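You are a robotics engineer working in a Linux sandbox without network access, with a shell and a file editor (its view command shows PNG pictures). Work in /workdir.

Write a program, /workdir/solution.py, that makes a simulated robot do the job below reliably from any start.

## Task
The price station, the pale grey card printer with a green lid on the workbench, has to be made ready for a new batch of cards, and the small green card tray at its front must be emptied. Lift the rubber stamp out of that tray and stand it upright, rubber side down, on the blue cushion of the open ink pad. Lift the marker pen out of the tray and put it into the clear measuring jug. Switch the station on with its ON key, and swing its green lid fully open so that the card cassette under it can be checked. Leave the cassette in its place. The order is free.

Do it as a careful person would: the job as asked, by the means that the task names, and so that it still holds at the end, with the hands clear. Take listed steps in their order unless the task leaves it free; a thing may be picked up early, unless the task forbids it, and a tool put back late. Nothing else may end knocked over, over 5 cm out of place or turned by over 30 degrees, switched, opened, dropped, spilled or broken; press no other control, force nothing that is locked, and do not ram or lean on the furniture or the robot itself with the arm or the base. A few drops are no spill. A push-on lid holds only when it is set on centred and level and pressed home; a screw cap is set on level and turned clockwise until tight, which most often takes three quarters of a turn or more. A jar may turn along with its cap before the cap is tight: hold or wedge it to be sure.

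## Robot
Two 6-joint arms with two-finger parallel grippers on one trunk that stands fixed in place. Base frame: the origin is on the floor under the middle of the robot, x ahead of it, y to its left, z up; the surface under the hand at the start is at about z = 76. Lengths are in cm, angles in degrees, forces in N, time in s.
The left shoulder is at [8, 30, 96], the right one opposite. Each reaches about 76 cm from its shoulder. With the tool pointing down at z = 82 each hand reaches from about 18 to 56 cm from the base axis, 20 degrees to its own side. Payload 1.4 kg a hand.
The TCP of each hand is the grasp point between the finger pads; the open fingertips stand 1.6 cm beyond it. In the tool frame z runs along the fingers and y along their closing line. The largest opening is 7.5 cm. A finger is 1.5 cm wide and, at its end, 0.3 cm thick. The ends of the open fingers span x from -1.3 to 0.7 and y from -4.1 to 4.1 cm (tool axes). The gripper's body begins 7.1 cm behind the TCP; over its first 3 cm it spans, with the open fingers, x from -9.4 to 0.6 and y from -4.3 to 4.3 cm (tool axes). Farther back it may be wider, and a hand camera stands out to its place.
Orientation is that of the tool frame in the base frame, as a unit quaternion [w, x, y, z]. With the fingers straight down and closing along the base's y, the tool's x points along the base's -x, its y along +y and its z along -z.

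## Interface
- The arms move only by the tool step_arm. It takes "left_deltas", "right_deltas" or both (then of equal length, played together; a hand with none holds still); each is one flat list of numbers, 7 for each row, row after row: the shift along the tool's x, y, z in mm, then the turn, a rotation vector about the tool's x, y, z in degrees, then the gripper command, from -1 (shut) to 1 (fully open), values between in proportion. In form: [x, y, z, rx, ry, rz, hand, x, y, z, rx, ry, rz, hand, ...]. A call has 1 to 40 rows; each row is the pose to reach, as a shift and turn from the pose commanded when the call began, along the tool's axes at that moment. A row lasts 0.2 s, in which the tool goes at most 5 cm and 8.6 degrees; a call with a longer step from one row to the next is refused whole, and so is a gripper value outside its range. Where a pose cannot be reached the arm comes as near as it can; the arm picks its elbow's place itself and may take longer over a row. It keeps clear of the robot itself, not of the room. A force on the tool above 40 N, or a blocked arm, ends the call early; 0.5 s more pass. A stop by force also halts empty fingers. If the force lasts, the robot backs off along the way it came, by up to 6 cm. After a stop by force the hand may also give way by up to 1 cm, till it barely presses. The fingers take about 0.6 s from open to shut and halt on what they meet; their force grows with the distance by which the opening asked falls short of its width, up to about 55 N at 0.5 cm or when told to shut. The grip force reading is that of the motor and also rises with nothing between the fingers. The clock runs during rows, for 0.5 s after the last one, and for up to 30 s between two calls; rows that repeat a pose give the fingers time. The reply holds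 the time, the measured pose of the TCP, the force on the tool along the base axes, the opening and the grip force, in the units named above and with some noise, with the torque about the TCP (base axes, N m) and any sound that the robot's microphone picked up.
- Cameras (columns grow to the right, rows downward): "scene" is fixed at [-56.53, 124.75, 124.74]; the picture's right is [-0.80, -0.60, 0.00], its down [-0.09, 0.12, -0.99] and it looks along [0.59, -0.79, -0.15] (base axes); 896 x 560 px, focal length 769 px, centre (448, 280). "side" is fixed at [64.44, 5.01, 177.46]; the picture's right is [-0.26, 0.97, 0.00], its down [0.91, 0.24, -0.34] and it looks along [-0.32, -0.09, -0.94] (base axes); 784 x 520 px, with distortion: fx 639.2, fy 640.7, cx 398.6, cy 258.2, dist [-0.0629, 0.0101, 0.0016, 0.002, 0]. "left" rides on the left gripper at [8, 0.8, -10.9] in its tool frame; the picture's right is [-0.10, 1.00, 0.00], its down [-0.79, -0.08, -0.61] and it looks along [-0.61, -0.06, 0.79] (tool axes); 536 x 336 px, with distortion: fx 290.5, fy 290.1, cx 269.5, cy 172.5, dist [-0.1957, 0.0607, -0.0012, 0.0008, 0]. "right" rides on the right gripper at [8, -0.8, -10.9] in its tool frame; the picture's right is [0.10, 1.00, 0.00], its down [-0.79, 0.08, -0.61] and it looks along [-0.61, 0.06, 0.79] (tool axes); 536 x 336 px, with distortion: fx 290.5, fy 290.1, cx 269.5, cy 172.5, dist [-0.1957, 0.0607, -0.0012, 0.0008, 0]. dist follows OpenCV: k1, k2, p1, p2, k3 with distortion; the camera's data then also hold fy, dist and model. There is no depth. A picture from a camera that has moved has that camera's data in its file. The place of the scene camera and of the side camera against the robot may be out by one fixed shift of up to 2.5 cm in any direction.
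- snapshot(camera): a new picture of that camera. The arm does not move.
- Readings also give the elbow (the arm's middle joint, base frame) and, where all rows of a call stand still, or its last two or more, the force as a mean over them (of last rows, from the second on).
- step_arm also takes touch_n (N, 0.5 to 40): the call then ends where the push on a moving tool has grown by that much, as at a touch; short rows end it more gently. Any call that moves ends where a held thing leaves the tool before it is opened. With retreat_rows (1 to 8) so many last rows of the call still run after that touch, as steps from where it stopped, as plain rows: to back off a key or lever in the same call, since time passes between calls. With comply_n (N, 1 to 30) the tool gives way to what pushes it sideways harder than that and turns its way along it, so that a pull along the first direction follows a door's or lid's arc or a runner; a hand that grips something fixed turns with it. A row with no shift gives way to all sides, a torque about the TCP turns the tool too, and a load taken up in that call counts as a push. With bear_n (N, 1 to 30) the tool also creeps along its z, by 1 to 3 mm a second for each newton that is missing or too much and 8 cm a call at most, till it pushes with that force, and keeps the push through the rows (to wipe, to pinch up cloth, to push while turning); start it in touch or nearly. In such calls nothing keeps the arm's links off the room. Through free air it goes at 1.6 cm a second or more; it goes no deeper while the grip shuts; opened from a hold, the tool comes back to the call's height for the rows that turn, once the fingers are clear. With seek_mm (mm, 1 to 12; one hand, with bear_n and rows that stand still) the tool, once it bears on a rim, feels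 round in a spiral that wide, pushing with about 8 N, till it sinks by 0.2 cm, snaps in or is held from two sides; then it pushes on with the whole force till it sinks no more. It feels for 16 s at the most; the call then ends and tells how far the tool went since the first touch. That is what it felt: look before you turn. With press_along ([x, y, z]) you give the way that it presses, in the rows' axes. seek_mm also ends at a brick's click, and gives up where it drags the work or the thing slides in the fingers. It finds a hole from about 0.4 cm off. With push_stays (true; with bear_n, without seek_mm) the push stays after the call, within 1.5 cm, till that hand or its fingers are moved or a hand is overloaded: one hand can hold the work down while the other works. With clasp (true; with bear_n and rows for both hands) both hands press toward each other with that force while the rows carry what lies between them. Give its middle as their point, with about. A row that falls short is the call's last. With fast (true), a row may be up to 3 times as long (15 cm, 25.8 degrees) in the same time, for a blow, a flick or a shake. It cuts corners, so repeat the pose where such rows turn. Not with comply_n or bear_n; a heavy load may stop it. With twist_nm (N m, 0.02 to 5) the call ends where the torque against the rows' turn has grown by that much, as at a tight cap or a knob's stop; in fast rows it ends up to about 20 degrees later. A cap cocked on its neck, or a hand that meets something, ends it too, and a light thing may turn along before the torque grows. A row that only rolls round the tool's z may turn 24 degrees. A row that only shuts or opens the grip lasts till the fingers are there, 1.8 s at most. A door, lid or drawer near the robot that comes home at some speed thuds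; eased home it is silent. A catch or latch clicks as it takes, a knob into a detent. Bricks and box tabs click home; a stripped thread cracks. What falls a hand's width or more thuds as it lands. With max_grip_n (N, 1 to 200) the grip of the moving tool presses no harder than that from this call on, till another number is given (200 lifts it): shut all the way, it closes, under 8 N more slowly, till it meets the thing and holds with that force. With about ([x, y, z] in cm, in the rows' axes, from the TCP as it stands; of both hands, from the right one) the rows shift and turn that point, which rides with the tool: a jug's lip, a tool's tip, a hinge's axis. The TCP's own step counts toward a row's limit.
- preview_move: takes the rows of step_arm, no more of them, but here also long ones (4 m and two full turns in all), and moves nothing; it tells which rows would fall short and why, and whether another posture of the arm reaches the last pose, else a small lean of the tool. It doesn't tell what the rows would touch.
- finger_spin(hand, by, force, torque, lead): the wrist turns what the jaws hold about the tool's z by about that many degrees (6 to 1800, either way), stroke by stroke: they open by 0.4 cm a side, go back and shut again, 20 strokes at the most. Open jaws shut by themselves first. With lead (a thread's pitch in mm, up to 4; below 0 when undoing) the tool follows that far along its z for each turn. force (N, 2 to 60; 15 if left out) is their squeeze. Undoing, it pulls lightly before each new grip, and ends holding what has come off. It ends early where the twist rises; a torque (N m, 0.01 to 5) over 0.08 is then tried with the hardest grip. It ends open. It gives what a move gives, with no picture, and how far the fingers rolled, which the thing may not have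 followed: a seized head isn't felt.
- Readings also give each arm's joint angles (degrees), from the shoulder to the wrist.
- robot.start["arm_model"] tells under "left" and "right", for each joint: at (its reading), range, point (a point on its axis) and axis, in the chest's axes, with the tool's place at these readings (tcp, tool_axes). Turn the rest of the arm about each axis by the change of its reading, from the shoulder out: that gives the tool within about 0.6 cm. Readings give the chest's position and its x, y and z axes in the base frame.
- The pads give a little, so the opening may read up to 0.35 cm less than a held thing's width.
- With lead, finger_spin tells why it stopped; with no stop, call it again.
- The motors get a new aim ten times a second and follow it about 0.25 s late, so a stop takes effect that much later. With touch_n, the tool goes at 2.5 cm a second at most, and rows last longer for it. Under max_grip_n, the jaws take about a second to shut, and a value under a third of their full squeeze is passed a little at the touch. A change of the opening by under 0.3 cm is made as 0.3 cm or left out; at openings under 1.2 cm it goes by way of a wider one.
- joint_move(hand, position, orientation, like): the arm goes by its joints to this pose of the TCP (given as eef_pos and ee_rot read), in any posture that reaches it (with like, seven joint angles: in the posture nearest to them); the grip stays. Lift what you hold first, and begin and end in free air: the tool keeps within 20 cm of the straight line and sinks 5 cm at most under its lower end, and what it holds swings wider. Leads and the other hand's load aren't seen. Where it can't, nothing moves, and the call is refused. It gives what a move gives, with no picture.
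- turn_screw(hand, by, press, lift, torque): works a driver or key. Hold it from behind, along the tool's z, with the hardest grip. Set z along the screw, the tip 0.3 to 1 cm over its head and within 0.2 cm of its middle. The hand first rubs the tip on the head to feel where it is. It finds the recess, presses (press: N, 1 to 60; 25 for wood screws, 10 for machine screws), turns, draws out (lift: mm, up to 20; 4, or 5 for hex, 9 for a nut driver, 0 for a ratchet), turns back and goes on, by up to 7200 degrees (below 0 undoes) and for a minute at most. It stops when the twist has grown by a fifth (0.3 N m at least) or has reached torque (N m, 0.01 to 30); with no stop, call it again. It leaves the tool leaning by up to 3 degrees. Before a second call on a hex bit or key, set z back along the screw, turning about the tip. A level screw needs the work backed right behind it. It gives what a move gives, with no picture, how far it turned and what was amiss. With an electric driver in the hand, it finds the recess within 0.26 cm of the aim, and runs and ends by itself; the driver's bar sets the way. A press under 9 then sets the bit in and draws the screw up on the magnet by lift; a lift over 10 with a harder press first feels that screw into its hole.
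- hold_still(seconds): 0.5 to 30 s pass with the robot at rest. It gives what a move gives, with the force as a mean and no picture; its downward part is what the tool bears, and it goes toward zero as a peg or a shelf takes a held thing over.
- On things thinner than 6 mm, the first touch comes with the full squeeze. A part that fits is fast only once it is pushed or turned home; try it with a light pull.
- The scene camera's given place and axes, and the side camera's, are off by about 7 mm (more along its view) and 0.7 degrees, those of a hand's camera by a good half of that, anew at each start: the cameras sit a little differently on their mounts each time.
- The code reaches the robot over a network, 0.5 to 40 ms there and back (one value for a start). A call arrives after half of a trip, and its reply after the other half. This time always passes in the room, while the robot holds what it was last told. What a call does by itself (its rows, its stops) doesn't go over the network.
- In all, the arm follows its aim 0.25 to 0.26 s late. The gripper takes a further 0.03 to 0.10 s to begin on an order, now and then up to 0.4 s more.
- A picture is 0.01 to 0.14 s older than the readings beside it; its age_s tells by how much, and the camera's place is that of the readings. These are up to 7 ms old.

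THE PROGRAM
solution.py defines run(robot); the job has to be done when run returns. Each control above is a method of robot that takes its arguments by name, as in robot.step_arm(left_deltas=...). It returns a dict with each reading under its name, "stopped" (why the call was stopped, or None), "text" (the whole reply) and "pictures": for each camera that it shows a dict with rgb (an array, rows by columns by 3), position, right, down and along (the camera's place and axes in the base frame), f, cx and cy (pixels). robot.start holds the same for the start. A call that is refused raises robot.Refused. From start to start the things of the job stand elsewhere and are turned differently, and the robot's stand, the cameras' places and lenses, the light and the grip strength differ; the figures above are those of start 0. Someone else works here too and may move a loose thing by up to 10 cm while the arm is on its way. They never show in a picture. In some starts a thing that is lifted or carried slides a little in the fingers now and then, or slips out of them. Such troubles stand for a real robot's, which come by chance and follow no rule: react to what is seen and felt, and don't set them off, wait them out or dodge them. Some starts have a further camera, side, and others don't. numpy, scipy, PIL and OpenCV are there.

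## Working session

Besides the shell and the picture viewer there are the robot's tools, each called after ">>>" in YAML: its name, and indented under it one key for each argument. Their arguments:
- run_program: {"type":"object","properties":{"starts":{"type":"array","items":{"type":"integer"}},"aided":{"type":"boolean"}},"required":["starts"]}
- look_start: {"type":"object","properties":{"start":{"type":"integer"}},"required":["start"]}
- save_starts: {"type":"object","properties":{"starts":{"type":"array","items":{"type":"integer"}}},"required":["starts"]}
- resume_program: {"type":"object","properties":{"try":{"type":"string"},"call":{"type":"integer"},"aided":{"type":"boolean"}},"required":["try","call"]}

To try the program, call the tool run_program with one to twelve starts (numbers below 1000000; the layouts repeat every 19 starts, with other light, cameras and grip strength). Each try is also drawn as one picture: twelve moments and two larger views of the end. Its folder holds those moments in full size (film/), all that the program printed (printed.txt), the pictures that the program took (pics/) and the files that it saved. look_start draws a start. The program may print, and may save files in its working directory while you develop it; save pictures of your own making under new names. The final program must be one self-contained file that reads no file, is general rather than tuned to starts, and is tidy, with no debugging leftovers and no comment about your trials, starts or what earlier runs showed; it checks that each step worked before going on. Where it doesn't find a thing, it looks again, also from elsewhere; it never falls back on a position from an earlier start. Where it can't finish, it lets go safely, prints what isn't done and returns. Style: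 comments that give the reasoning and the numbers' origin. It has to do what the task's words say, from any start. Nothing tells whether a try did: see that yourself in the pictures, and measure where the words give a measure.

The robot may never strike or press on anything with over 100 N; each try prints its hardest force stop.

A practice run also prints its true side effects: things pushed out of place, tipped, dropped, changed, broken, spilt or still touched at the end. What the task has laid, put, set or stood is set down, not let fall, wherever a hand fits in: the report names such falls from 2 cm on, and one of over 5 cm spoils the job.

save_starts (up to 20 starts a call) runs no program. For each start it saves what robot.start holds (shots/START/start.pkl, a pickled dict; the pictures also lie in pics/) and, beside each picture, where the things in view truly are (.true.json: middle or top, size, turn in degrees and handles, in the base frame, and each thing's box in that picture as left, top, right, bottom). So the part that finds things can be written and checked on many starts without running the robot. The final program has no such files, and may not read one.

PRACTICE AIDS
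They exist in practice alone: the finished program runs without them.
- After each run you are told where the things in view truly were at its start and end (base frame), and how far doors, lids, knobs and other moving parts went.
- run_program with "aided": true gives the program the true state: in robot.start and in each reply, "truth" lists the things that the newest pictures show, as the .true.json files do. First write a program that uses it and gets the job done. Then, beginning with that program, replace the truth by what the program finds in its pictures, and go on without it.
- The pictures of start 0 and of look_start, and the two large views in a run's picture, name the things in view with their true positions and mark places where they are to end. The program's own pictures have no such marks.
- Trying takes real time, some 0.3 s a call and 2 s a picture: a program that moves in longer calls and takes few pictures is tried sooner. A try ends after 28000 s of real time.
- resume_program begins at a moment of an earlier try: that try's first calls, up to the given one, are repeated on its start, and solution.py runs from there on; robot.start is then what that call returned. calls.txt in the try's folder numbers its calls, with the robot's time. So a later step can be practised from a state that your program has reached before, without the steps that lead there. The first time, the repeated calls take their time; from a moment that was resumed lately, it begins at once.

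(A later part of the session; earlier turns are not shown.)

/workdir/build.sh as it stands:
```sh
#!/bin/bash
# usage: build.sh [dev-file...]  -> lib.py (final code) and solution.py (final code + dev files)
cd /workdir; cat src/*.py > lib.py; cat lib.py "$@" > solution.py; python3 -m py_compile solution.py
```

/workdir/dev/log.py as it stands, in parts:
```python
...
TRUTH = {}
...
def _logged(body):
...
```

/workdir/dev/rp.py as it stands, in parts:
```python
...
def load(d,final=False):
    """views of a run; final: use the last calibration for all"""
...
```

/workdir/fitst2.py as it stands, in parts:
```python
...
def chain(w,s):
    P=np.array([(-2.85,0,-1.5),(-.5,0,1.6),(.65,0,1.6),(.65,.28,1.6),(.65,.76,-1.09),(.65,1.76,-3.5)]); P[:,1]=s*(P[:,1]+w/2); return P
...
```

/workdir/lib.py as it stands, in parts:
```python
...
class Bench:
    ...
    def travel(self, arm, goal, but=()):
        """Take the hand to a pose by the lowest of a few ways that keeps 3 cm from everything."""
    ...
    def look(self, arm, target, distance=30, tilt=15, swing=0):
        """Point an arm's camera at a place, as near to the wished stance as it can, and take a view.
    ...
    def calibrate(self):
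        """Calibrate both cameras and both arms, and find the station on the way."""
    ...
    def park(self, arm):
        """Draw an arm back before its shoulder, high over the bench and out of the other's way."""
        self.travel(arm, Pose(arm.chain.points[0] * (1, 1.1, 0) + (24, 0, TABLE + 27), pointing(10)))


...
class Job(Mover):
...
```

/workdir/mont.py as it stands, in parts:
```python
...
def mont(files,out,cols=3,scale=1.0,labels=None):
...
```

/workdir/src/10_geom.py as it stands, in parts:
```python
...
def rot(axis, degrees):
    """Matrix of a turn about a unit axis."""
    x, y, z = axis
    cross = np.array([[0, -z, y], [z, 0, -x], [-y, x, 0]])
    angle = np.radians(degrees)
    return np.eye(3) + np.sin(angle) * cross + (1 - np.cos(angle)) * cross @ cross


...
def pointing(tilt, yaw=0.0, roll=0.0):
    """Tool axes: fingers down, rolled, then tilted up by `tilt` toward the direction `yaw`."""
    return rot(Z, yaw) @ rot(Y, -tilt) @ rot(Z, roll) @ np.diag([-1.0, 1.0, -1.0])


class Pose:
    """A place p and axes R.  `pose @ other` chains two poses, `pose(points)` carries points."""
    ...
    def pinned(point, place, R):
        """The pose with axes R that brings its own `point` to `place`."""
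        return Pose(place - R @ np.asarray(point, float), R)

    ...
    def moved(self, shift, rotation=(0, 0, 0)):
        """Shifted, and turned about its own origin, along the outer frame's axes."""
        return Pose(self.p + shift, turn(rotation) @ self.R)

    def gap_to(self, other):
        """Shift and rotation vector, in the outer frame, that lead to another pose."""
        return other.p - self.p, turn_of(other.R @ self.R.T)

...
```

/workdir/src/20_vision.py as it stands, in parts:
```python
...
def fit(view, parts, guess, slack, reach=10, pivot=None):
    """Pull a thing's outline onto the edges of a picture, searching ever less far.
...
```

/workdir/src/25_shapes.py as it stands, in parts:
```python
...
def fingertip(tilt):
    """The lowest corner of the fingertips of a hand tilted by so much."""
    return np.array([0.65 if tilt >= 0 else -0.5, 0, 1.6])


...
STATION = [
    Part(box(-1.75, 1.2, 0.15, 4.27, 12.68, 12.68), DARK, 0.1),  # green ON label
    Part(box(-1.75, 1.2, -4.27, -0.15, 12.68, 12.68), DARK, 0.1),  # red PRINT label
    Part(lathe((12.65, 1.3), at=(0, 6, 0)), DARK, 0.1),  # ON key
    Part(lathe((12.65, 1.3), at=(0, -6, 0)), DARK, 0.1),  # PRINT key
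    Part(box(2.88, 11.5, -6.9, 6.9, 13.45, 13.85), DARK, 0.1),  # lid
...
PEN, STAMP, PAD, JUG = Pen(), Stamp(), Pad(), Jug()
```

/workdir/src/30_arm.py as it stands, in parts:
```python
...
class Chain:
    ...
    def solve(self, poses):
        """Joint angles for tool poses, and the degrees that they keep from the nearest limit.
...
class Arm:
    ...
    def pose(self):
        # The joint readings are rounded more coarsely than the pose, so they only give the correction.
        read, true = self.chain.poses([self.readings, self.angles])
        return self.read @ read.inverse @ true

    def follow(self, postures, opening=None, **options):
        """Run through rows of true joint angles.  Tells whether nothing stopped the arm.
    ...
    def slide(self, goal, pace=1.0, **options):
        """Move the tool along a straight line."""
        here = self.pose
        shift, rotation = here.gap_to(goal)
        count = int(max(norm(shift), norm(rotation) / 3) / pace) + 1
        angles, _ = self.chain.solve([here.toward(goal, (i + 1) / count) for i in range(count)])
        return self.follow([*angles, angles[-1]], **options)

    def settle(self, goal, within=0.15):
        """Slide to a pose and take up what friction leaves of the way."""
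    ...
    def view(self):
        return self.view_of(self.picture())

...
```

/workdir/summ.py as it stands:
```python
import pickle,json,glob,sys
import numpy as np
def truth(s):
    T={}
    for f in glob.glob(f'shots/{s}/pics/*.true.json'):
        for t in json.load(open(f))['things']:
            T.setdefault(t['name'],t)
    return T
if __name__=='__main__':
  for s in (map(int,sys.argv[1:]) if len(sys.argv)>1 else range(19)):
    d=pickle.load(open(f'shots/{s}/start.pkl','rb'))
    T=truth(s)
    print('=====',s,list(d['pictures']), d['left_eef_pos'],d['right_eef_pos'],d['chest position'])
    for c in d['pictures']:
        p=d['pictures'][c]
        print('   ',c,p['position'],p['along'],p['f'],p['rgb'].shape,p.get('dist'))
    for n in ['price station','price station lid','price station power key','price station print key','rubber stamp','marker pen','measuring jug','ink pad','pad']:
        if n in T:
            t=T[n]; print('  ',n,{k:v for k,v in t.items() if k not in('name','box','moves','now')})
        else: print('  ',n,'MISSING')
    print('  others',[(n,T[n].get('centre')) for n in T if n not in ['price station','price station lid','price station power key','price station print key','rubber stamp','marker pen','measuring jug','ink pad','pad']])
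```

```bash
cd /workdir; cat src/40_world.py src/50_job.py src/60_steps.py
```

```text
# --------------------------------------------------------------------------------------------------
# The bench: what stands where, and how a hand gets about without touching it
# --------------------------------------------------------------------------------------------------
class Unfinished(Exception):
    """A step cannot be completed; the text says why."""


def block(pose, x0, x1, y0, y1, z0, z1):
    """An obstacle, as the function that gives points' distances from it."""
    middle, half = np.array([x0 + x1, y0 + y1, z0 + z1]) / 2, np.array([x1 - x0, y1 - y0, z1 - z0]) / 2

    def distance(points):
        beyond = abs(pose.inverse(points) - middle) - half
        return norm(beyond.clip(0)) + beyond.max(-1).clip(max=0)
    return distance


def tube(centre, inner, outer, top):
    """An upright tube that ends at the height `top`."""
    def distance(points):
        beside = abs(norm(points[..., :2] - centre[:2]) - (inner + outer) / 2) - (outer - inner) / 2
        above = points[..., 2] - top
        return np.hypot(beside.clip(0), above.clip(0)) + np.maximum(beside, above).clip(max=0)
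    return distance


def ball(centre, radius):
    return lambda points: norm(points - centre) - radius


def hand_points(opening):
    """Points on the hand's surface, in the tool's frame: fingers, body, camera and wrist."""
    fingers = [np.linspace(near, far, 3, endpoint=False).reshape(-1, 3)
               for side in (1, -1) for near, far in itertools.pairwise(finger(side, opening)[:, ::2])]
    body = list(itertools.product((-9.4, -4.4, 0.6), (-5.5, -2, 2, 5.5), (-7.1,)))
    camera = box(6.6, 10.4, -2.3, 2.3, -13.3, -9.7)
    wrist = lathe((-12, 4), (-18, 4), (-24, 4), at=(-4.4, 0, 0), sides=6)
    return np.vstack([*fingers, body, camera, [(3.5, 0, -12)], wrist])


class Bench:
    """The things' last seen poses, and the two arms that move among them."""

    def __init__(self, robot):
        self.left, self.right = self.arms = Arm(robot, "left"), Arm(robot, "right")
        self.station = None
        self.where = {}

    def other(self, arm):
        return self.left if arm is self.right else self.right

    def ground(self, place):
        """The height above the bench of what a thing at this place rests on; None where nothing can be."""
        x, y, _ = self.station.inverse(place)
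        reached = min(norm((place - arm.chain.points[0])[:2]) for arm in self.arms) < 76
        if not reached or place[0] < 14 or (x > -2 and abs(y) < 9):
            return None
        if -9.6 < x < -2 and abs(y) < 6.2:
            return TRAY_FLOOR
        on_pad = PAD in self.where and (abs(self.where[PAD].inverse(place)[:2]) < (5.5, 3.6)).all()
        return PAD.top if on_pad else 0

    def obstacles(self, but=()):
        """Everything that stands still, `but` for the things that the hand is to touch."""
        found = [block(Pose(), -12, 15, -47, 47, 80, 87.5)]  # the robot's own plate, then its columns
        found += [tube(arm.chain.points[0], -5, 5, 100) for arm in self.arms]
        if self.station is None:
            return found + [block(Pose(), 15, 100, -60, 60, 0, TABLE + 19)]  # as tall as the station, anywhere
        found += [block(self.station, -9.6, 0, -6.2, 6.2, 0, 3.1), block(self.station, -2.4, 18, -9.2, 9.2, 0, 12.8),
                  block(self.station, 1.2, 18, -9.2, 9.2, 0, 14.7), block(self.station, 12, 18, -9.2, 9.2, 0, 18.6)]
        for thing, pose in self.where.items():
            if thing not in but:
                found += thing.obstacles(pose)
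        return found

    def clearance(self, tools, points, obstacles, floor=TABLE):
        """For each tool pose, how near the hand's points come to an obstacle or to the height `floor`."""
        placed = np.array([tool(points) for tool in tools], np.float32)
        return np.min([(placed[..., 2] - floor).min(1), *(distance(placed).min(1) for distance in obstacles)], 0)

    def other_arm(self, arm):
        """The other arm as a chain of balls, from its elbow to its fingers and camera."""
        other = self.other(arm)
        joints = other.chain.forward(other.angles[None])[2][0]
        line = [*np.linspace(joints[2], joints[3], 4), *other.pose([(-4.4, 0, -17), (-4.4, 0, -8), (0, 0, -2)])]
        return [ball(point, 7) for point in line] + [ball(other.pose((8.5, 0, -11.5)), 4)]

    def travel(self, arm, goal, but=()):
        """Take the hand to a pose by the lowest of a few ways that keeps 3 cm from everything."""
        here = arm.pose
        start, end = arm.angles, arm.chain.solve([goal])[0][0]
        ways = [[end]]
        for height in (5, 10, 16):
            over_start, over_end = arm.chain.solve([here.moved(height * Z), goal.moved(height * Z)])[0]
            ways += [[over_start, end], [over_end, end], [over_start, over_end, end]]
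        # The last resort is to lean back from the shoulder, which lifts the hand and draws it in.
        ways += [[start - back, end - back, end] for back in np.outer((15, 30), (0, 1, 0, 0, 0, 0))]
        points = hand_points(arm.opening) if arm.load is None else np.vstack([hand_points(arm.opening), arm.load])
        obstacles = self.obstacles(but) + self.other_arm(arm)

        def shortfall(way):
            tools = arm.chain.poses([start, *arm.sweep(way, pace=1.5)])
            room = self.clearance(tools, points, obstacles, TABLE + 0.5)
            ramp = 0.3 * np.arange(len(room))  # the ends may lie nearer than that, so the need grows from them
            return max(0, (np.minimum(np.minimum(room[0] + ramp, room[-1] + ramp[::-1]) - 0.3, 3) - room).max())

        rows = arm.sweep(min(ways, key=shortfall), pace=3.0 if arm.load is None else 2.0)
        if not arm.follow([*rows, rows[-1]]):
            raise Unfinished(f"the {arm.hand} arm was stopped on its way: {arm.reply['stopped']}")

    def look(self, arm, target, distance=30, tilt=15, swing=0):
        """Point an arm's camera at a place, as near to the wished stance as it can, and take a view.

        `swing` turns the line of sight about the place, from the one that starts at the arm's base.
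        The place is put 24 degrees off the fingers' direction, in the picture's unhidden upper half.
        """
        heading = bearing(target - arm.chain.points[0]) + swing
        changes = np.array(list(itertools.product((0, 5, 10, 16, 24), range(-20, 31, 10), range(-45, 46, 15))))
        tools = [Pose.pinned((8, 0, -10.9) + (distance + farther) * rot(Y, -24) @ Z, target, pointing(tilt + up, heading + round_))
                 for farther, up, round_ in changes]
        points = hand_points(arm.opening) if arm.load is None else np.vstack([hand_points(arm.opening), arm.load])
        room = self.clearance(tools, points, self.obstacles() + self.other_arm(arm), TABLE + 1)
        ease = np.minimum(np.minimum(arm.chain.solve(tools)[1] / 5, room / 3), 1)
        self.travel(arm, tools[np.argmax(ease - norm(changes / (100, 200, 300)))])
        return arm.view()

    # ---------------------------------------------------------------------------------- calibration
    def sight_station(self, arm, view):
        """The station's pose in a view, allowing for an arm that still points some degrees wrong."""
        guesses, tool = [] if self.station is None else [self.station], arm.pose.p
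        for pixel in view.blobs(lambda red, green, blue: (green - red > 0.4) & (green > blue)):
            label = view.onto(pixel, TABLE + ON_LABEL[2])
            if label is None:
                continue
            for error in itertools.product((-4, 0, 4), (-4, 0, 4), (0,)):
                place = view.onto(pixel, (tool + turn(error) @ (label - tool))[2])
                guesses += [Pose.pinned(ON_LABEL, place, turn(error) @ rot(Z, yaw)) for yaw in range(-45, 46, 5)]
        fits = [seen for seen in search(view, STATION, guesses, (2, 2, 2, 5, 5, 8)) if seen.share > 0.65 and seen.length > 70]
        return max(fits, key=lambda seen: seen.share).pose if fits else None

    def adjust(self, sightings):
        """Find the joint errors under which all sightings show one level station in one place."""
        deck = Pose(12.6 * Z)  # the fits are surest about the key deck, so compare them there

        def misses(unknown):
            station = Pose.level(*unknown[12:])
            terms = [unknown[:12] / np.tile((1, 3, 3, 3, 1, 3), 2), [(unknown[14] - TABLE) / 0.3]]
            for arm, readings, seen in sightings:
                read, true = arm.chain.poses([readings, readings + unknown[:12].reshape(2, 6)[self.arms.index(arm)]])
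                shift, rotation = (true @ seen @ deck).gap_to(station @ deck)
                terms += [shift / 0.15, rotation / 0.4, (true.p - read.p) / 1.2]  # the fingertips are off by mm only
            return np.concatenate(terms)

        arm, readings, seen = sightings[0]
        first = arm.chain.poses(readings)[0] @ seen
        solution = least_squares(misses, [*np.zeros(12), *first.p, first.yaw]).x
        self.left.errors, self.right.errors = solution[:12].reshape(2, 6)
        self.station = Pose.level(*solution[12:])

    def calibrate(self):
        """Calibrate both cameras and both arms, and find the station on the way."""
        pictures = {arm: [arm.reply["pictures"][arm.hand]] for arm in self.arms}
        for arm in self.arms:
            # Straight up first: the fingers begin low, perhaps even within the jug.
            arm.slide(Pose((*arm.pose.p[:2], TABLE + 24), arm.pose.R), pace=2)
            pictures[arm].append(arm.picture())
        sightings = []
        for arm in (self.right, self.left):
            inward, parked = -np.sign(arm.chain.points[0][1]), arm.chain.points[0] * (1, 1, 0) + (24, 0, TABLE + 27)
            self.travel(arm, Pose(parked + (2, 16 * inward, -2), pointing(3, 55 * inward)))
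            arm.calibrate_camera([*pictures[arm], arm.picture()])
            count, places = 0, itertools.cycle([(55, -12), (55, 12), (55, -35), (55, 35)])
            for stance in [(36, 20, 0), (32, 20, -30 * inward), (26, 35, -15 * inward), (38, 10, 15 * inward),
                           (30, 25, 0), (34, 30, -20 * inward), (32, 15, -10 * inward)]:
                target = np.array([*next(places), TABLE + 8]) if self.station is None else self.station((-3, 0, 8))
                seen = self.sight_station(arm, self.look(arm, target, *stance))
                if seen is not None:
                    sightings.append((arm, arm.readings, arm.pose.inverse @ seen))
                    self.adjust(sightings)
                    count += 1
                if count == 3:
                    break
            if not count:
                raise Unfinished(f"the {arm.hand} hand's camera did not find the price station")
            self.park(arm)

    def park(self, arm):
        """Draw an arm back before its shoulder, high over the bench and out of the other's way."""
        self.travel(arm, Pose(arm.chain.points[0] * (1, 1.1, 0) + (24, 0, TABLE + 27), pointing(10)))


# --------------------------------------------------------------------------------------------------
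# Finding and moving the loose things
# --------------------------------------------------------------------------------------------------
Goal = namedtuple("Goal", "over final cost")  # a thing's pose before it is lowered, and after
Plan = namedtuple("Plan", "worth arm grip goals")  # grip: the tool's pose in the thing's frame
HOVER = 4.5  # a hand pauses this far over its work to look: the open fingertips then clear the knob


class Mover(Bench):

    def spot(self, thing, view):
        """Whether a view shows a thing; if so, its pose is noted."""
        view = thing.telling(view)
        fits = thing.search(view, self.ground)
        if thing in self.where:
            fits.append(fit(view, thing.parts, self.where[thing], thing.slack))
        fits = [seen for seen in fits if thing.believes(seen)]
        if fits:
            self.where[thing] = max(fits, key=lambda seen: seen.share ** 2 * seen.length).pose
        return bool(fits)

    def nearer_arm(self, place):
        return min(self.arms, key=lambda arm: norm(place - arm.chain.points[0]))

    def make_way(self, arm):
        """Park the other arm, unless it is parked."""
        if self.other(arm).pose.p[0] > 32 or abs(self.other(arm).pose.p[1]) < 30:
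            self.park(self.other(arm))

    def survey(self):
        """Views of the bench from one place after another, the likeliest first."""
        for arm, x, y, distance, tilt in [
                (self.left, 46, 18, 42, 10), (self.right, 38, -4, 38, 5), (self.left, 30, 18, 36, -5),
                (self.left, 46, 38, 40, 10), (self.right, 52, 8, 36, 15), (self.left, 42, -2, 34, 10),
                (self.right, 36, -20, 30, 0), (self.left, 60, 22, 34, 20), (self.left, 30, 42, 32, -5)]:
            self.make_way(arm)
            yield self.look(arm, np.array([x, y, TABLE + 2]), distance, tilt)

    def find(self, thing):
        """Look for a thing where it was last seen, and then all over the bench."""
        if thing in self.where:
            place = self.where[thing](thing.spot)
            arm = self.nearer_arm(place)
            self.make_way(arm)
            if self.spot(thing, self.look(arm, place, thing.distance)):
                return
        for view in self.survey():
            if self.spot(thing, view):
                return
        raise Unfinished(f"the {thing.name} is nowhere to be seen")

    def clutter(self):
        """An obstacle that stands for all of the front of the bench that is not seen to be bare wood."""
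        corner = np.array([10, -40])
        cells = np.dstack([*(np.indices((60, 90)) + corner[:, None, None]), np.full((60, 90), TABLE)])
        bare = np.zeros(cells.shape[:2], bool)
        for view in self.overviews:
            red, green, blue = np.moveaxis(np.log(cv2.blur(view.colours(view.project(cells)), (2, 2))), -1, 0)
            wood = view.shows(cells) & (abs(red - blue) < 0.15) & (abs(red - green) < 0.1)
            if wood.any():
                bare |= wood & (abs(green - np.median(green[wood])) < 0.6)
        # Closing the small gaps overlooks the stains and knots in the wood.
        bare = cv2.morphologyEx(bare.astype(np.uint8), cv2.MORPH_CLOSE, np.ones((3, 3)))
        room = cv2.distanceTransform(np.pad(bare[1:-1, 1:-1], 1), cv2.DIST_L2, 5)

        def distance(points):
            i, j = np.moveaxis((points[..., :2] - corner).round().astype(int).clip(0, (59, 89)), -1, 0)
            return np.hypot(room[i, j], (points[..., 2] - TABLE - 3).clip(0))  # flat things, up to a sponge's height
        return distance

    def ease(self, arm, thing, over, final, extra=()):
        """How comfortable it is to lower the hand from each tool pose to its partner.

        1 means 12 degrees to the joints' limits and 1.5 cm to everything else; below 0 it is impossible.
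        """
        points, obstacles = hand_points(thing.opening), self.obstacles(but=[thing]) + list(extra)
        ease = np.min([self.clearance(tools, points, obstacles, floor=0) for tools in (over, final)], 0) / 1.5
        body = points[points[:, 2] < -3]  # the fingertips are meant to come near the bench
        ease = np.minimum(ease, self.clearance(final, body, [], floor=TABLE) / 1.2).clip(max=1)
        for tools in (final, over):
            hopeful = np.flatnonzero(ease > 0)
            if len(hopeful):
                ease[hopeful] = np.minimum(ease[hopeful], arm.chain.solve([tools[i] for i in hopeful])[1] / 12)
        if JUG in self.where:
            # The clear handle cannot be seen well, so keep out of the whole ring that it may be in.
            handle = tube(self.where[JUG].p, 6, 10.2, TABLE + JUG.height - 1)
            ease -= 0.5 * (1 - self.clearance(final, points, [handle], floor=0) / 1.5).clip(0, 1)
        return ease

    def worths(self, arm, thing, grips, goals, extra=()):
        """A table of how well an arm serves each goal (columns) with each grip (rows)."""
        pairs = list(itertools.product(grips, goals))
        ease = self.ease(arm, thing, [goal.over @ grip for grip, goal in pairs],
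                         [goal.final @ grip for grip, goal in pairs], extra)
        return ease.reshape(len(grips), len(goals)) - [goal.cost for goal in goals]

    def plan(self, thing, goals):
        """Choose arm and grip to take a thing to a goal, or else to a bare place from which that can be done."""
        def resting(pose):
            return Goal(pose.moved(HOVER * Z), pose, 0)

        pose = self.where[thing]
        grips, costs = zip(*thing.grips(pose))
        take = {arm: self.worths(arm, thing, grips, [resting(pose)])[:, 0] - costs for arm in self.arms}
        give = {arm: self.worths(arm, thing, grips, goals).max(1) - costs for arm in self.arms}
        plans = [Plan(min(take[arm][i], give[arm][i]), arm, grip, None) for arm in self.arms for i, grip in enumerate(grips)]
        direct = max(plans, key=lambda plan: plan.worth)
        if direct.worth > 0.4:
            return direct

        self.overviews = list(itertools.islice(self.survey(), 1, 3))
        clutter = self.clutter()
        rest = min(thing.rests, key=lambda rest: abs(lean(rest) - lean(pose)))
        places = [Pose.level(x, y, TABLE, yaw) @ rest
                  for x in range(22, 50, 3) for y in range(-24, 40, 3) for yaw in thing.turns[::3]]
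        room = self.clearance(places, thing.corners, self.obstacles(but=[thing]) + [clutter], floor=0) / 4
        stops = [resting(places[i]) for i in np.argsort(-room, kind="stable")[:max(50, (room > 0.6).sum())]]
        room = np.sort(room)[::-1][:len(stops)].clip(max=1)

        def leg(merits):
            """For each stop, the worth of the best of the twelve best grips, with its arm and grip."""
            best = sorted(((merit, k, i) for k, arm in enumerate(self.arms) for i, merit in enumerate(merits[arm])), reverse=True)[:12]
            best = [entry for entry in best if entry[0] > min(0, best[0][0] - 0.01)]
            table = [np.minimum(merit, self.worths(self.arms[k], thing, [grips[i]], stops, [clutter])[0]) for merit, k, i in best]
            return np.max(table, 0), [(self.arms[best[row][1]], grips[best[row][2]]) for row in np.argmax(table, 0)]

        (first, holds), (second, _) = leg(take), leg(give)
        detour = np.array([norm(stop.final.p - pose.p) for stop in stops])
        worth = np.min([first, second, room], 0) + 0.1 * (first + second + room) / 3 - detour / 500
        best = worth.argmax()
        relay = Plan(worth[best] - 0.1, *holds[best], [stops[best]])
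        choice = max(direct, relay, key=lambda plan: plan.worth)
        if choice.worth < -0.3:
            raise Unfinished(f"no hand can get at the {thing.name} and take it where it belongs")
        return choice


class Job(Mover):

    def stamp_goals(self):
        """On the cushion's middle and along it; a turn of 10 degrees still leaves 1 cm on either side."""
        finals = [(self.where[PAD] @ Pose(R=rot(Z, flip + yaw)), abs(yaw) / 100) for flip in (0, 180) for yaw in (-10, 0, 10)]
        return [Goal(final.moved(3 * Z), final, cost) for final, cost in finals]

    def pen_goals(self):
        """Either end on the jug's floor, leaning away from the hand so that it sinks against the far wall."""
        jug, goals = self.where[JUG].p, []
        headings = {15 * round(bearing(jug - arm.chain.points[0]) / 15) + turned for arm in self.arms for turned in range(-30, 31, 15)}
        for heading, upper, (slant, gap, cost) in itertools.product(
                headings, (1, -1), [(20, 0, 0), (12, 0, 0.05), (4, 0, 0.1), (-5, 1, 0.4), (-12, 2, 0.55)]):
            def standing(slant, foot):
                R = rot(Z, heading) @ rot(Y, slant - 90) @ rot(Z, 90 - 90 * upper)
                return Pose.pinned(-upper * PEN.end * X, jug + rot(Z, heading) @ foot, R)

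            # The foot is set back so that the hand, 11.5 cm up the pen, is 1.5 cm past the jug's axis.
            back = np.clip(1.5 - 11.5 * np.sin(np.radians(slant)), -2.4, 2.4)
            final = standing(slant, (back, 0, JUG.floor + PEN.radius * np.sin(np.radians(abs(slant))) + gap))
            goals.append(Goal(standing(slant - 15, (0, 0, JUG.height + 2.5)), final, cost))
        return goals
```

```bash
cd /workdir; cat dev/log.py dev/exp4.py dev/rp.py dev/t_plan.py dev/dry.py; ls runs dev
```

```text
# ---- development logging (not part of the final program)
import pickle as _pickle, time as _time, traceback as _tb
np.set_printoptions(precision=2, suppress=True, linewidth=170)
LOG = []
TRUTH = {}
class _Proxy:
    def __init__(s, robot):
        s._r = robot; s.start = robot.start; s.Refused = robot.Refused; s.n = 0; s._truth(robot.start)
    def _truth(s, r):
        for t in r.get('truth') or []: TRUTH[t['name']] = t
    def __getattr__(s, k):
        f = getattr(s._r, k)
        def call(**kw):
            r = f(**kw); s.n += 1; s._truth(r)
            if r.get('stopped'): print('   [call %d %s stopped: %s]' % (s.n, k, r['stopped']))
            for line in r.get('text', '').split('\n'):
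                if 'sound' in line or 'heard' in line: print('   [call %d %s]' % (s.n, line))
            return r
        return call
_view = Arm.view
def _logged_view(arm):
    picture = arm.picture(); v = arm.view_of(picture)
    LOG.append(dict(hand=arm.hand, call=arm.robot.n, picture={k: x for k, x in picture.items() if k != 'rgb'},
                    png=cv2.imencode('.png', picture['rgb'])[1], reply={k: x for k, x in arm.reply.items() if k not in ('pictures', 'truth', 'text')},
                    errors=arm.errors.copy(), mount=arm.mount_error.copy(), bench=arm.bench, truth=dict(TRUTH),
                    station=None if BENCH[0].station is None else (BENCH[0].station.p, BENCH[0].station.R)))
    v.index = len(LOG) - 1
    return v
Arm.view = _logged_view
BENCH = [None]
_binit = Bench.__init__
def _bench_init(s, robot): _binit(s, robot); BENCH[0] = s
Bench.__init__ = _bench_init
def _logged(body):
    def run(robot):
        t = _time.time(); p = _Proxy(robot)
        try: body(p)
        except Exception: _tb.print_exc(file=__import__('sys').stdout)
        b = BENCH[0]
        _pickle.dump(dict(views=LOG, start={k: x for k, x in robot.start.items() if k != 'pictures'}, errors={a.hand: a.errors for a in b.arms},
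                          station=None if b.station is None else (b.station.p, b.station.R)), open('log.pkl', 'wb'))
        print('calls', p.n, 'views', len(LOG), 'real s', round(_time.time() - t), 'cpu', round(_time.process_time()))
    return run
class _T:
    def __init__(s,f): s.obstacles=f
def body(robot):
    b=Bench(robot); b.calibrate()
    K=np.r_[np.array(TRUTH['price station lid']['centre'][:2])-[6.8,0],76]
    print('station',b.station.p-K,b.station.yaw,b.left.errors,b.right.errors,b.left.mount_error,b.right.mount_error)
    j=TRUTH['measuring jug']; J=np.r_[j['centre'][:2],76]-2.65*rot(Z,j['yaw'])@X
    b.where[_T(lambda p:[tube(p.p,-11,11,90.5)])]=Pose(J)
    b.where[_T(lambda p:[block(p,-3,3,-2,2,0,8)])]=Pose(K+[-6.2,-2.5,2.4])
    P=np.array(TRUTH['pad']['top'])
    for t,a in [(K+[-8,0,4],(24,10,-30)),(K+[-8,0,4],(20,20,-15)),(K+[-8,0,4],(24,0,20)),(J+5*Z,(40,20,0)),((38,5,76),(45,0,0))]:
        b.look(b.right,np.array(t),*a)
    b.park(b.right)
    for t,a in [((48,18,78),(45,10,0)),((32,18,76),(42,-10,0)),(J+5*Z,(34,10,0)),(J+5*Z,(28,-5,25)),(J+5*Z,(34,25,-25)),(P,(24,0,0)),(K+[-8,0,4],(28,25,10))]:
        b.look(b.left,np.array(t),*a)
run=_logged(body)
import sys; sys.path.insert(0,'/workdir')
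from lib import *
import lib,pickle,glob,time
from mont import mont
np.set_printoptions(precision=2,suppress=True,linewidth=170)
class Fake: pass
def load(d,final=False):
    """views of a run; final: use the last calibration for all"""
    L=pickle.load(open(f'/workdir/runs/{d}/log.pkl','rb')); r=Fake(); r.start=L['start']; b=Bench(r); V=[]
    b.station=Pose(*L['station']) if L['station'] else None
    for e in L['views']:
        a=b.left if e['hand']=='left' else b.right
        a.note(e['reply']); a.errors=L['errors'][e['hand']] if final else e['errors']; a.mount_error=e['mount']; a.bench=e['bench']
        rgb=cv2.imdecode(e['png'],1); v=a.view_of({**e['picture'],'rgb':rgb}); v.raw=rgb; v.hand=e['hand']; v.tool=a.pose; v.truth=e['truth']; v.call=e['call']; v.opening=a.opening; v.reply=e['reply']; V.append(v)
    return b,V
def truth_pose(b,T,name):
    K=np.r_[np.array(T['price station lid']['centre'][:2])-[6.8,0],76]; M=b.station@Pose(-K)
    if name=='pad': t=T['pad']; return M@Pose.level(*t['top'],t['yaw'])
    if name=='jug': t=T['measuring jug']; return M@Pose(np.r_[t['centre'][:2],76]-1.35*rot(Z,t['yaw'])@X,rot(Z,t['yaw']))
    if name=='pen': t=T['marker pen']; return M@Pose.level(*t['centre'],t['yaw'])
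    if name=='stamp': t=T['rubber stamp']; return M@Pose.level(*t['centre'][:2],t['foot_top_z'][0],t['yaw'])
def draw(view,parts=None,pose=None,im=None,s=2,gain=True):
    if im is None:
        raw=view.raw.astype('f4'); raw=(raw*(min(2,110/raw[:150].mean()) if gain else 1)).clip(0,255).astype('u1')
        im=cv2.resize(raw[...,::-1],None,fx=s,fy=s,interpolation=cv2.INTER_CUBIC)
    if parts is not None:
        P,px,n,ok=view.edges(parts,pose,2)
        for u,o in zip(view.project(pose(P)),ok): cv2.circle(im,tuple((u*s+(s-1)/2).round().astype(int)),max(1,s//2) if s>1 else 0,(0,255,0) if o else (255,0,255),-1)
    return im
def crop(im,view,p,w=110,h=90,s=2):
    u=(view.project(p)*s).astype(int); x=int(np.clip(u[0]-w*s,0,im.shape[1]-2*w*s)); y=int(np.clip(u[1]-h*s,0,im.shape[0]-2*h*s))
    return im[y:y+2*h*s,x:x+2*w*s]
if __name__=='__main__':
    b,V=load(sys.argv[1]); ids=list(map(int,sys.argv[2:])) or range(len(V))
    mont([draw(V[i],s=1) for i in ids],'/workdir/v/a.png',3 if len(ids)<=12 else 4,1 if len(ids)<=12 else .75,labels=[f'{i} {V[i].hand} c{V[i].call}' for i in ids])
from rp import *
from summ import truth
import os; os.chdir('/workdir')
def scene(s,jit=None):
    r=Fake(); r.start=pickle.load(open(f'/workdir/shots/{s}/start.pkl','rb')); b=Job(r); T=truth(s)
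    b.station=Pose(np.r_[np.array(T['price station lid']['centre'][:2])-[6.8,0],76])
    for n,t in dict(pen=PEN,stamp=STAMP,pad=PAD,jug=JUG).items(): b.where[t]=truth_pose(b,T,n)
    c=T['ink pad']; case=Pose.level(*c['centre'],c['yaw']); K=b.station.p
    if jit is not None:
        d=np.r_[jit[1],0]; b.where[jit[0]]=b.where[jit[0]].moved(d)
        if jit[0] is PAD: case=case.moved(d)
    ob=[block(case,-5.5,5.5,-7.2,7.2,-9,99),block(Pose(K),-99,-34,-99,99,-9,99),block(Pose(K),-99,99,-99,-16,-9,99),block(Pose(K),-9,3,50,60,-9,99)]
    b.clutter=lambda:(lambda P:np.hypot(np.min([o(P) for o in ob],0).clip(0),(P[...,2]-TABLE-3).clip(0)))
    b.survey=lambda:iter([0,0,0])
    return b
def show(b,th,goals):
    out=[]
    for _ in range(3):
        t=time.time()
        try: p=b.plan(th,goals())
        except Unfinished as e: out.append('FAIL'); break
        tool=b.where[th]@p.grip; tl=np.degrees(np.arcsin(-tool.R[2,0]))
        if p.goals is None:
            G=goals(); w=b.worths(p.arm,th,[p.grip],G)[0]; g=G[w.argmax()]; f=g.final@p.grip
            out.append(f'{p.arm.hand[0]} {p.worth:.2f} t{tl:.0f} GOAL t{np.degrees(np.arcsin(-f.R[2,0])):.0f} c{g.cost} {time.time()-t:.0f}s'); break
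        b.where[th]=p.goals[0].final; out.append(f'{p.arm.hand[0]} {p.worth:.2f} t{tl:.0f} ->{b.where[th].p[:2].round()} y{b.where[th].yaw:.0f} {time.time()-t:.0f}s')
    return ' ; '.join(out)
if __name__=='__main__':
  for s in map(int,sys.argv[1:]):
    b=scene(s); a=show(b,PEN,b.pen_goals); del b.where[PEN]; print(s,'pen',a,'|| stamp',show(b,STAMP,b.stamp_goals),flush=True)
# kinematic dry run without pictures is not possible; only check that the pieces import and plan
import sys; sys.path.insert(0,'/workdir')
from lib import *
import pickle,time
class R:
    def __init__(s,n):
        s.start=pickle.load(open(f'/workdir/shots/{n}/start.pkl','rb')); s.state=dict(s.start); s.ch={h:Chain(s.start,h) for h in('left','right')}; s.calls=0
    def step_arm(s,**kw):
        s.calls+=1
        for h in('left','right'):
            if h+'_deltas' in kw:
                rows=np.array(kw[h+'_deltas']).reshape(-1,7); assert len(rows)<=40
                d=np.diff(np.vstack([np.zeros(7),rows]),axis=0); assert norm(d[:,:3]).max()<50,d
                Rs=[np.eye(3)]+[turn(r) for r in rows[:,3:6]]; assert max(norm(turn_of(a.T@b)) for a,b in zip(Rs,Rs[1:]))<8.6
                p=Pose(s.state[h+'_eef_pos'],Rotation.from_quat(np.roll(s.state[h+'_ee_rot'],-1)).as_matrix())@Pose(rows[-1,:3]/10,turn(rows[-1,3:6]))
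                q,m=s.ch[h].solve([p]); s.state=dict(s.state); s.state.update({h+'_eef_pos':p.p,h+'_ee_rot':np.roll(Rotation.from_matrix(p.R).as_quat(),1),h+'_joint angles':np.insert(q[0],2,0),h+'_gripper_width':(rows[-1,6]+1)*3.75,'stopped':None})
                if s.verbose: print(h,len(rows),p.p.round(1),q[0].round(),m.round())
        return s.state
    verbose=True
    def hold_still(s,seconds): return s.state
    def snapshot(s,camera): return s.start
if __name__=='__main__':
    r=R(0); b=Bench(r); t=time.time()
    def sight(arm,view): return Pose((55,-12,76))
    b.sight_station=sight; b.calibrate(); print(time.time()-t)
dev:
a.py
dims.py
dry.py
errs.pkl
exp1.py
exp2.py
exp3.py
exp4.py
log.py
rp.py
sights.pkl
t_cal.py
t_cal2.py
t_cal3.py
t_det.py
t_plan.py

runs:
003_start0
004_start11
004_start3
004_start4
004_start8
005_start11
005_start4
005_start7
006_start1
006_start13
006_start18
006_start3
006_start5
006_start8
```

View /workdir/start0/pics/000_side.png

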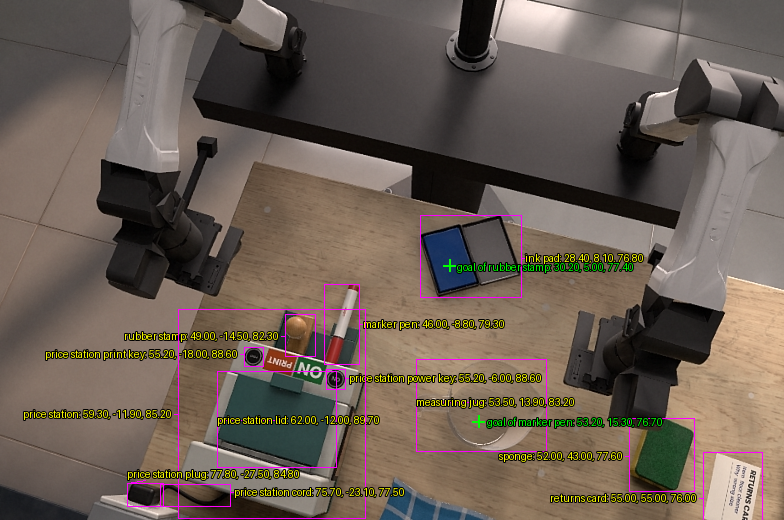

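View /workdir/start0/pics/000_scene.png

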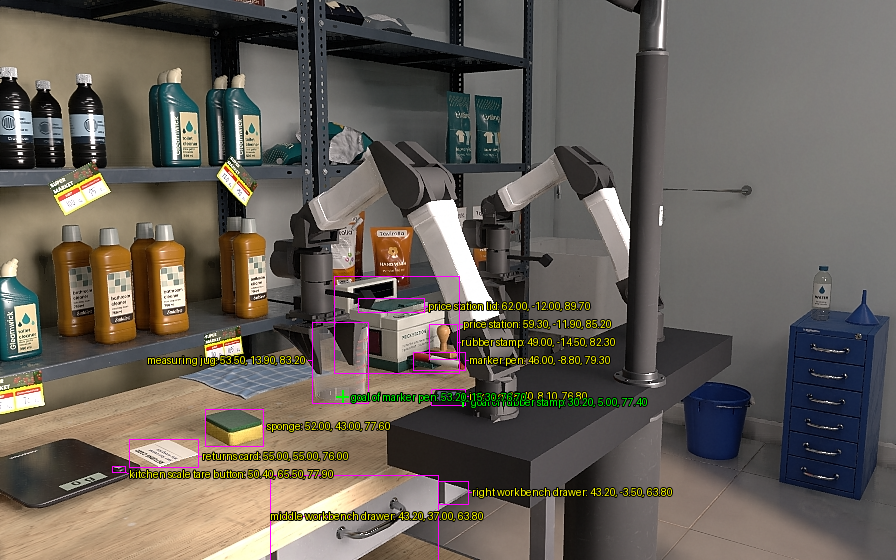

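```bash
cd /workdir; ls runs/005_start4 runs/005_start4/pics | head -60; cat dev/exp3.py | head -60; python3 - <<'E'
import json
T=json.load(open('shots/0/pics/000_side.true.json')) if False else None
import glob
print(glob.glob('shots/0/*'), glob.glob('shots/0/pics/*'))
E
```

```text
runs/005_start4:
calls.txt
film
film.png
log.pkl
pics
printed.txt
solution.py

runs/005_start4/pics:
000_left.json
000_left.png
000_right.json
000_right.png
000_scene.json
000_scene.png
000_side.json
000_side.png
005_right.json
005_right.png
007_right.json
007_right.png
009_right.json
009_right.png
012_right.json
012_right.png
014_right.json
014_right.png
016_right.json
016_right.png
019_right.json
019_right.png
021_right.json
021_right.png
024_right.json
024_right.png
026_right.json
026_right.png
028_right.json
028_right.png
031_right.json
031_right.png
033_right.json
033_right.png
035_right.json
035_right.png
038_left.json
038_left.png
040_left.json
040_left.png
042_left.json
042_left.png
045_left.json
045_left.png
047_left.json
047_left.png
049_left.json
049_left.png
052_left.json
052_left.png
def run(robot):
    LOG=[]
    st=robot.start
    last=[st]
    TR={t['name']:t for t in st['truth']}
    K=(np.array(TR['price station lid']['centre'])+[-6.8,0,0])*[1,1,0]
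    cmd={h:[np.array(st[h+'_eef_pos']),Rot.from_quat(np.roll(st[h+'_ee_rot'],-1)).as_matrix()] for h in('left','right')}
    grip={'left':1,'right':1}
    def go(h,p,R,g=None,**kw):
        p=np.array(p,float); p0,R0=cmd[h]
        if g is not None: grip[h]=g
        d=R0.T@(p-p0)*10; rv=Rot.from_matrix(R0.T@R).as_rotvec(degrees=True)
        n=int(max(np.linalg.norm(d)/25,np.linalg.norm(rv)/6,2))+1
        rows=[]
        for i in range(1,n+1): rows+=list(d*i/n)+list(rv*i/n)+[grip[h]]
        rows+=rows[-7:]
        r=robot.step_arm(**{h+'_deltas':[float(x) for x in rows]},**kw); last[0]=r; cmd[h]=[p,R]
        if r['stopped']: print(r['stopped'])
        return r
    def snap(c):
        r=robot.snapshot(camera=c); LOG.append((c,r['pictures'][c],last[0],TR)); return r
    def T(tilt,yaw=0,roll=0): return rot(Z,yaw)@rot(Y,-tilt)@rot(Z,roll)@DOWN
    go('left',cmd['left'][0]*[1,1,0]+[0,0,100],DOWN)
    go('right',[39.7,-30,100],DOWN)
    for p,R in [([-14,0,100],T(20,0)),([-6,0,100],T(25,0)),([-2,0,97],T(45,0)),([-8,-3,100],T(50,10,40)),([-8,-4,99],T(60,20,80)),([-3,0,96],T(70,0,90)),([-8,0,100],T(40,0,0)),([-8,4,99],T(60,-15,-70)),([-10,0,102],T(30,0,0)),([-14,-6,100],T(25,70,-60)),([-12,-8,100],T(15,40,0)),([-20,-10,100],T(15,20,0)),([-14,0,100],T(20,0))]:
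        go('right',K+p,R); snap('right')
    go('right',[30,-34,102],T(5,0)); snap('right')
    go('left',[30,30,104],T(5,0)); snap('left')
    for p,R in [([-18,22,106],T(25,-45)),([-14,12,104],T(35,-45)),([-10,8,102],T(45,-40)),([-14,6,101],T(45,-55,40)),([-20,8,101],T(35,-60,60)),([-20,10,102],T(20,-20)),([-12,10,102],T(55,-30,-40)),([-6,18,104],T(50,-50,-30)),([-18,22,106],T(25,-45))]:
        go('left',K+p,R); snap('left')
    pickle.dump(LOG,open('log.pkl','wb'))
['shots/0/start.pkl', 'shots/0/pics'] ['shots/0/pics/000_scene.png', 'shots/0/pics/000_left.json', 'shots/0/pics/000_left.png', 'shots/0/pics/000_side.true.json', 'shots/0/pics/000_scene.json', 'shots/0/pics/000_scene.true.json', 'shots/0/pics/000_right.true.json', 'shots/0/pics/000_right.png', 'shots/0/pics/000_left.true.json', 'shots/0/pics/000_side.json', 'shots/0/pics/000_right.json', 'shots/0/pics/000_side.png']
```

```bash
cd /workdir; cat mont.py zoom.py; python3 - <<'E'
import cv2,numpy as np
from mont import mont
ims=[]
for n in ['009','012','014','016','021','028']:
    im=cv2.imread(f'runs/005_start4/pics/{n}_right.png'); ims.append(im[::-1,::-1].copy())
mont(ims,'v/a.png',3,1.2)
E
```

```text
import sys,cv2,numpy as np
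def mont(files,out,cols=3,scale=1.0,labels=None):
    ims=[cv2.imread(f) if isinstance(f,str) else f for f in files]
    h=max(i.shape[0] for i in ims); w=max(i.shape[1] for i in ims)
    rows=(len(ims)+cols-1)//cols
    M=np.zeros((rows*h,cols*w,3),np.uint8)
    for k,i in enumerate(ims):
        i=i.copy()
        lab=labels[k] if labels else (files[k][-28:] if isinstance(files[k],str) else str(k))
        cv2.putText(i,lab,(4,16),0,0.5,(0,255,255),1)
        M[(k//cols)*h:(k//cols)*h+i.shape[0],(k%cols)*w:(k%cols)*w+i.shape[1]]=i
    if scale!=1: M=cv2.resize(M,None,fx=scale,fy=scale,interpolation=cv2.INTER_AREA if scale<1 else cv2.INTER_CUBIC)
    cv2.imwrite(out,M)
if __name__=='__main__':
    mont(sys.argv[4:],sys.argv[1],int(sys.argv[2]),float(sys.argv[3]))
import cv2,sys,numpy as np
def zoom(im,x0,y0,x1,y1,s=4,gam=0.8,step=20):
    if isinstance(im,str): im=cv2.imread(im)
    c=im[y0:y1,x0:x1]; c=(255*(c/255.)**gam).astype('uint8')
    c=cv2.resize(c,None,fx=s,fy=s,interpolation=cv2.INTER_CUBIC)
    if step:
      for x in range(-(-x0//step)*step,x1,step):
        u=int((x-x0+.5)*s); cv2.line(c,(u,0),(u,8),(0,255,255),1); cv2.putText(c,str(x),(u-12,20),0,0.4,(0,255,255),1)
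      for y in range(-(-y0//step)*step,y1,step):
        v=int((y-y0+.5)*s); cv2.line(c,(0,v),(8,v),(0,255,255),1); cv2.putText(c,str(y),(10,v+4),0,0.4,(0,255,255),1)
    return c
if __name__=='__main__':
    a=sys.argv; cv2.imwrite('v/z.png',zoom(a[1],*map(int,a[2:7])))
```

View /workdir/v/a.png

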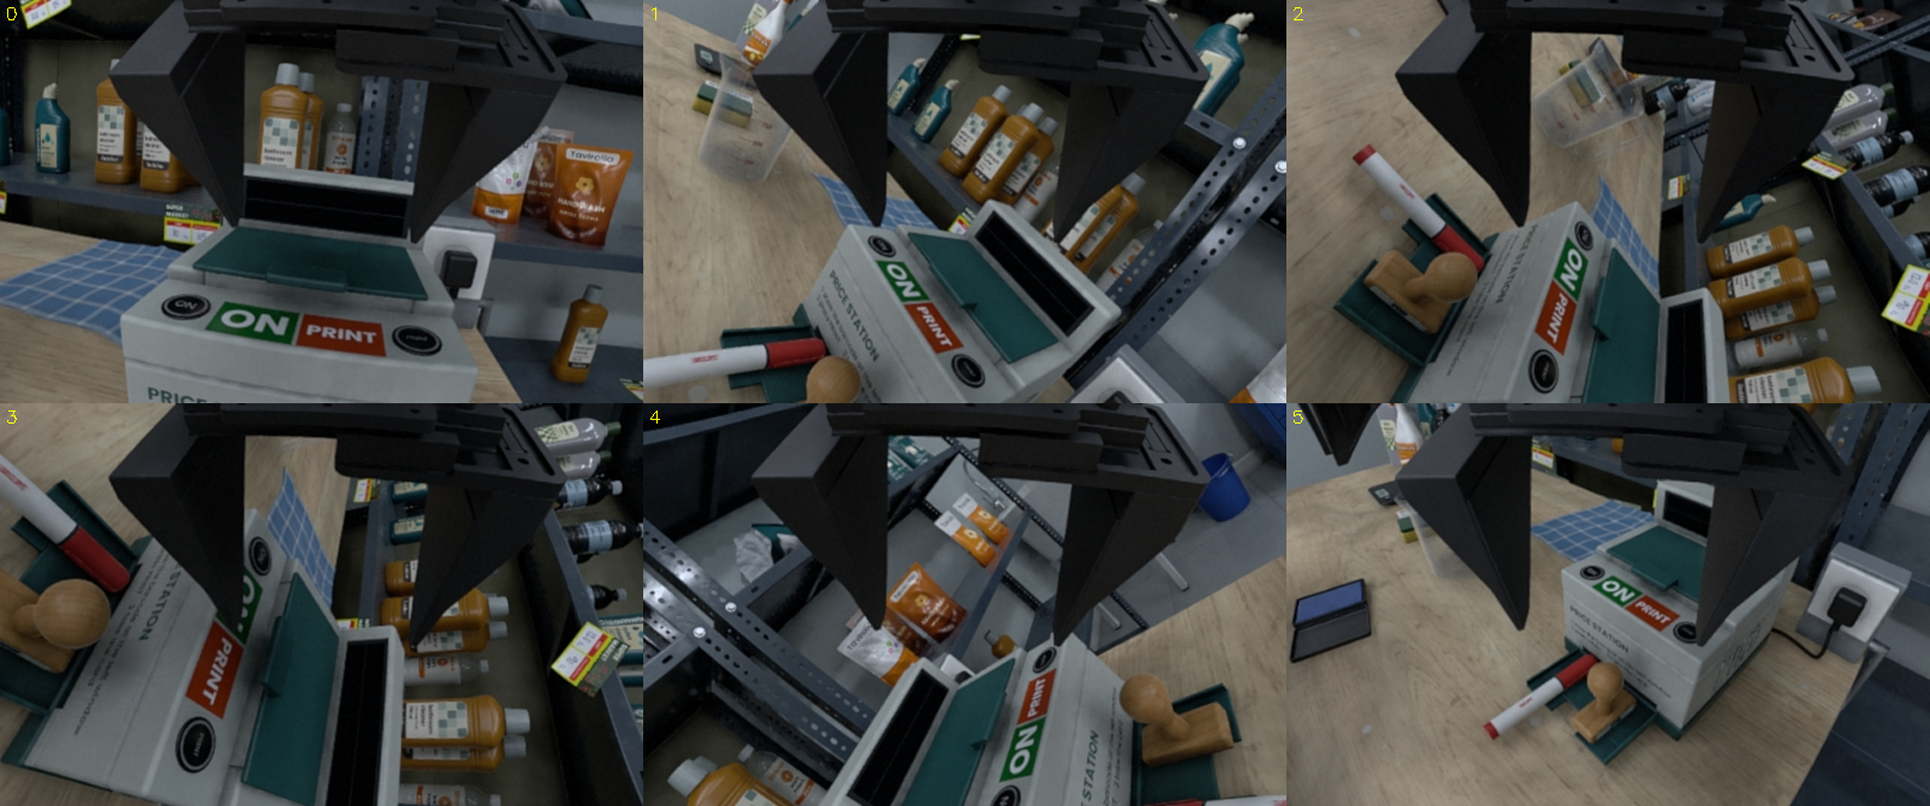

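```bash
cd /workdir
cat > dev/exp5.py <<'E'
def body(robot):
    b=Job(robot); b.calibrate()
    K=np.r_[np.array(TRUTH['price station lid']['centre'][:2])-[6.8,0],76]
    print('station',b.station.p-K,b.station.yaw,b.left.errors,b.right.errors)
    b.where[STAMP]=b.station@Pose((-6.2,-2.5,2.4),rot(Z,0))
    arm=b.right
    def local():
        s=fit(arm.view(),STATION,b.station,(0.7,0.7,0.7,1,1,1.5),pivot=b.station@Pose(12.6*Z))
        print('local',(b.station@Pose(12.6*Z)).gap_to(s.pose@Pose(12.6*Z)),round(s.share,2),s.length); return s.pose
    def rep(tag,goal=None):
        r=arm.reply; print(tag,'F',r['right_ft_force'],'gap',None if goal is None else arm.pose.gap_to(goal),r['stopped'])
    tilt=25
    tool=Pose.pinned(fingertip(tilt),np.array([0,6,12.65]),pointing(tilt,15))
    arm.follow([arm.angles],0)
    b.travel(arm,(b.station@tool).moved(4*Z))
    st=local()
    g=(st@tool).moved(1*Z); arm.settle(g); rep('over',g)
    st=local()
    g=(st@tool).moved(1*Z); arm.settle(g); rep('over',g)
    for d in (0.5,0,-0.4,-0.8):
        g=(st@tool).moved(d*Z); arm.slide(g,pace=0.3); rep(f'press {d}',g); print(arm.reply['text'][-200:] if d<0 else '', {k:v for k,v in TRUTH['price station power key'].items() if k not in('box',)})
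    arm.view()
    arm.slide((st@tool).moved(5*Z)); arm.view()
    arm.follow([arm.angles],7.5)
    b.look(arm,b.station((8,0,15)),26,35); 
    # lid
    def hook(angle,r=9.25):
        tip=np.array([11.6,0,13.7])+rot(Y,angle)@np.array([-r,0,-0.4])
        R=pointing(70,0,90); side=-1 if R[2,1]>0 else 1
        return Pose.pinned((0.07,side*3.75,1.6),tip,R)
    b.travel(arm,b.station@hook(0).moved(np.array([-4,0,2.])))
    st=local()
    g=st@hook(0).moved(np.array([-2.5,0,0.2])); arm.settle(g); rep('before',g)
    st=local()
    g=st@hook(0); arm.settle(g); rep('in',g); local()
    for a0,a1 in [(0,15),(15,45),(45,80),(80,92),(92,97)]:
        q,m=arm.chain.solve([st@hook(a) for a in np.linspace(a0,a1,int((a1-a0)/4)+2)[1:]])
        arm.follow([*q,q[-1]]); rep(f'lid {a1} m{m.min():.0f}',st@hook(a1)); arm.view(); print({k:v for k,v in TRUTH['price station lid'].items() if k not in('box',)})
    arm.slide(arm.pose.moved(-8*X)); arm.view()
    b.look(arm,b.station((8,0,15)),30,25)
    b.park(arm)
run=_logged(body)
E
./build.sh dev/log.py dev/exp5.py
```

```text
(no output)
```

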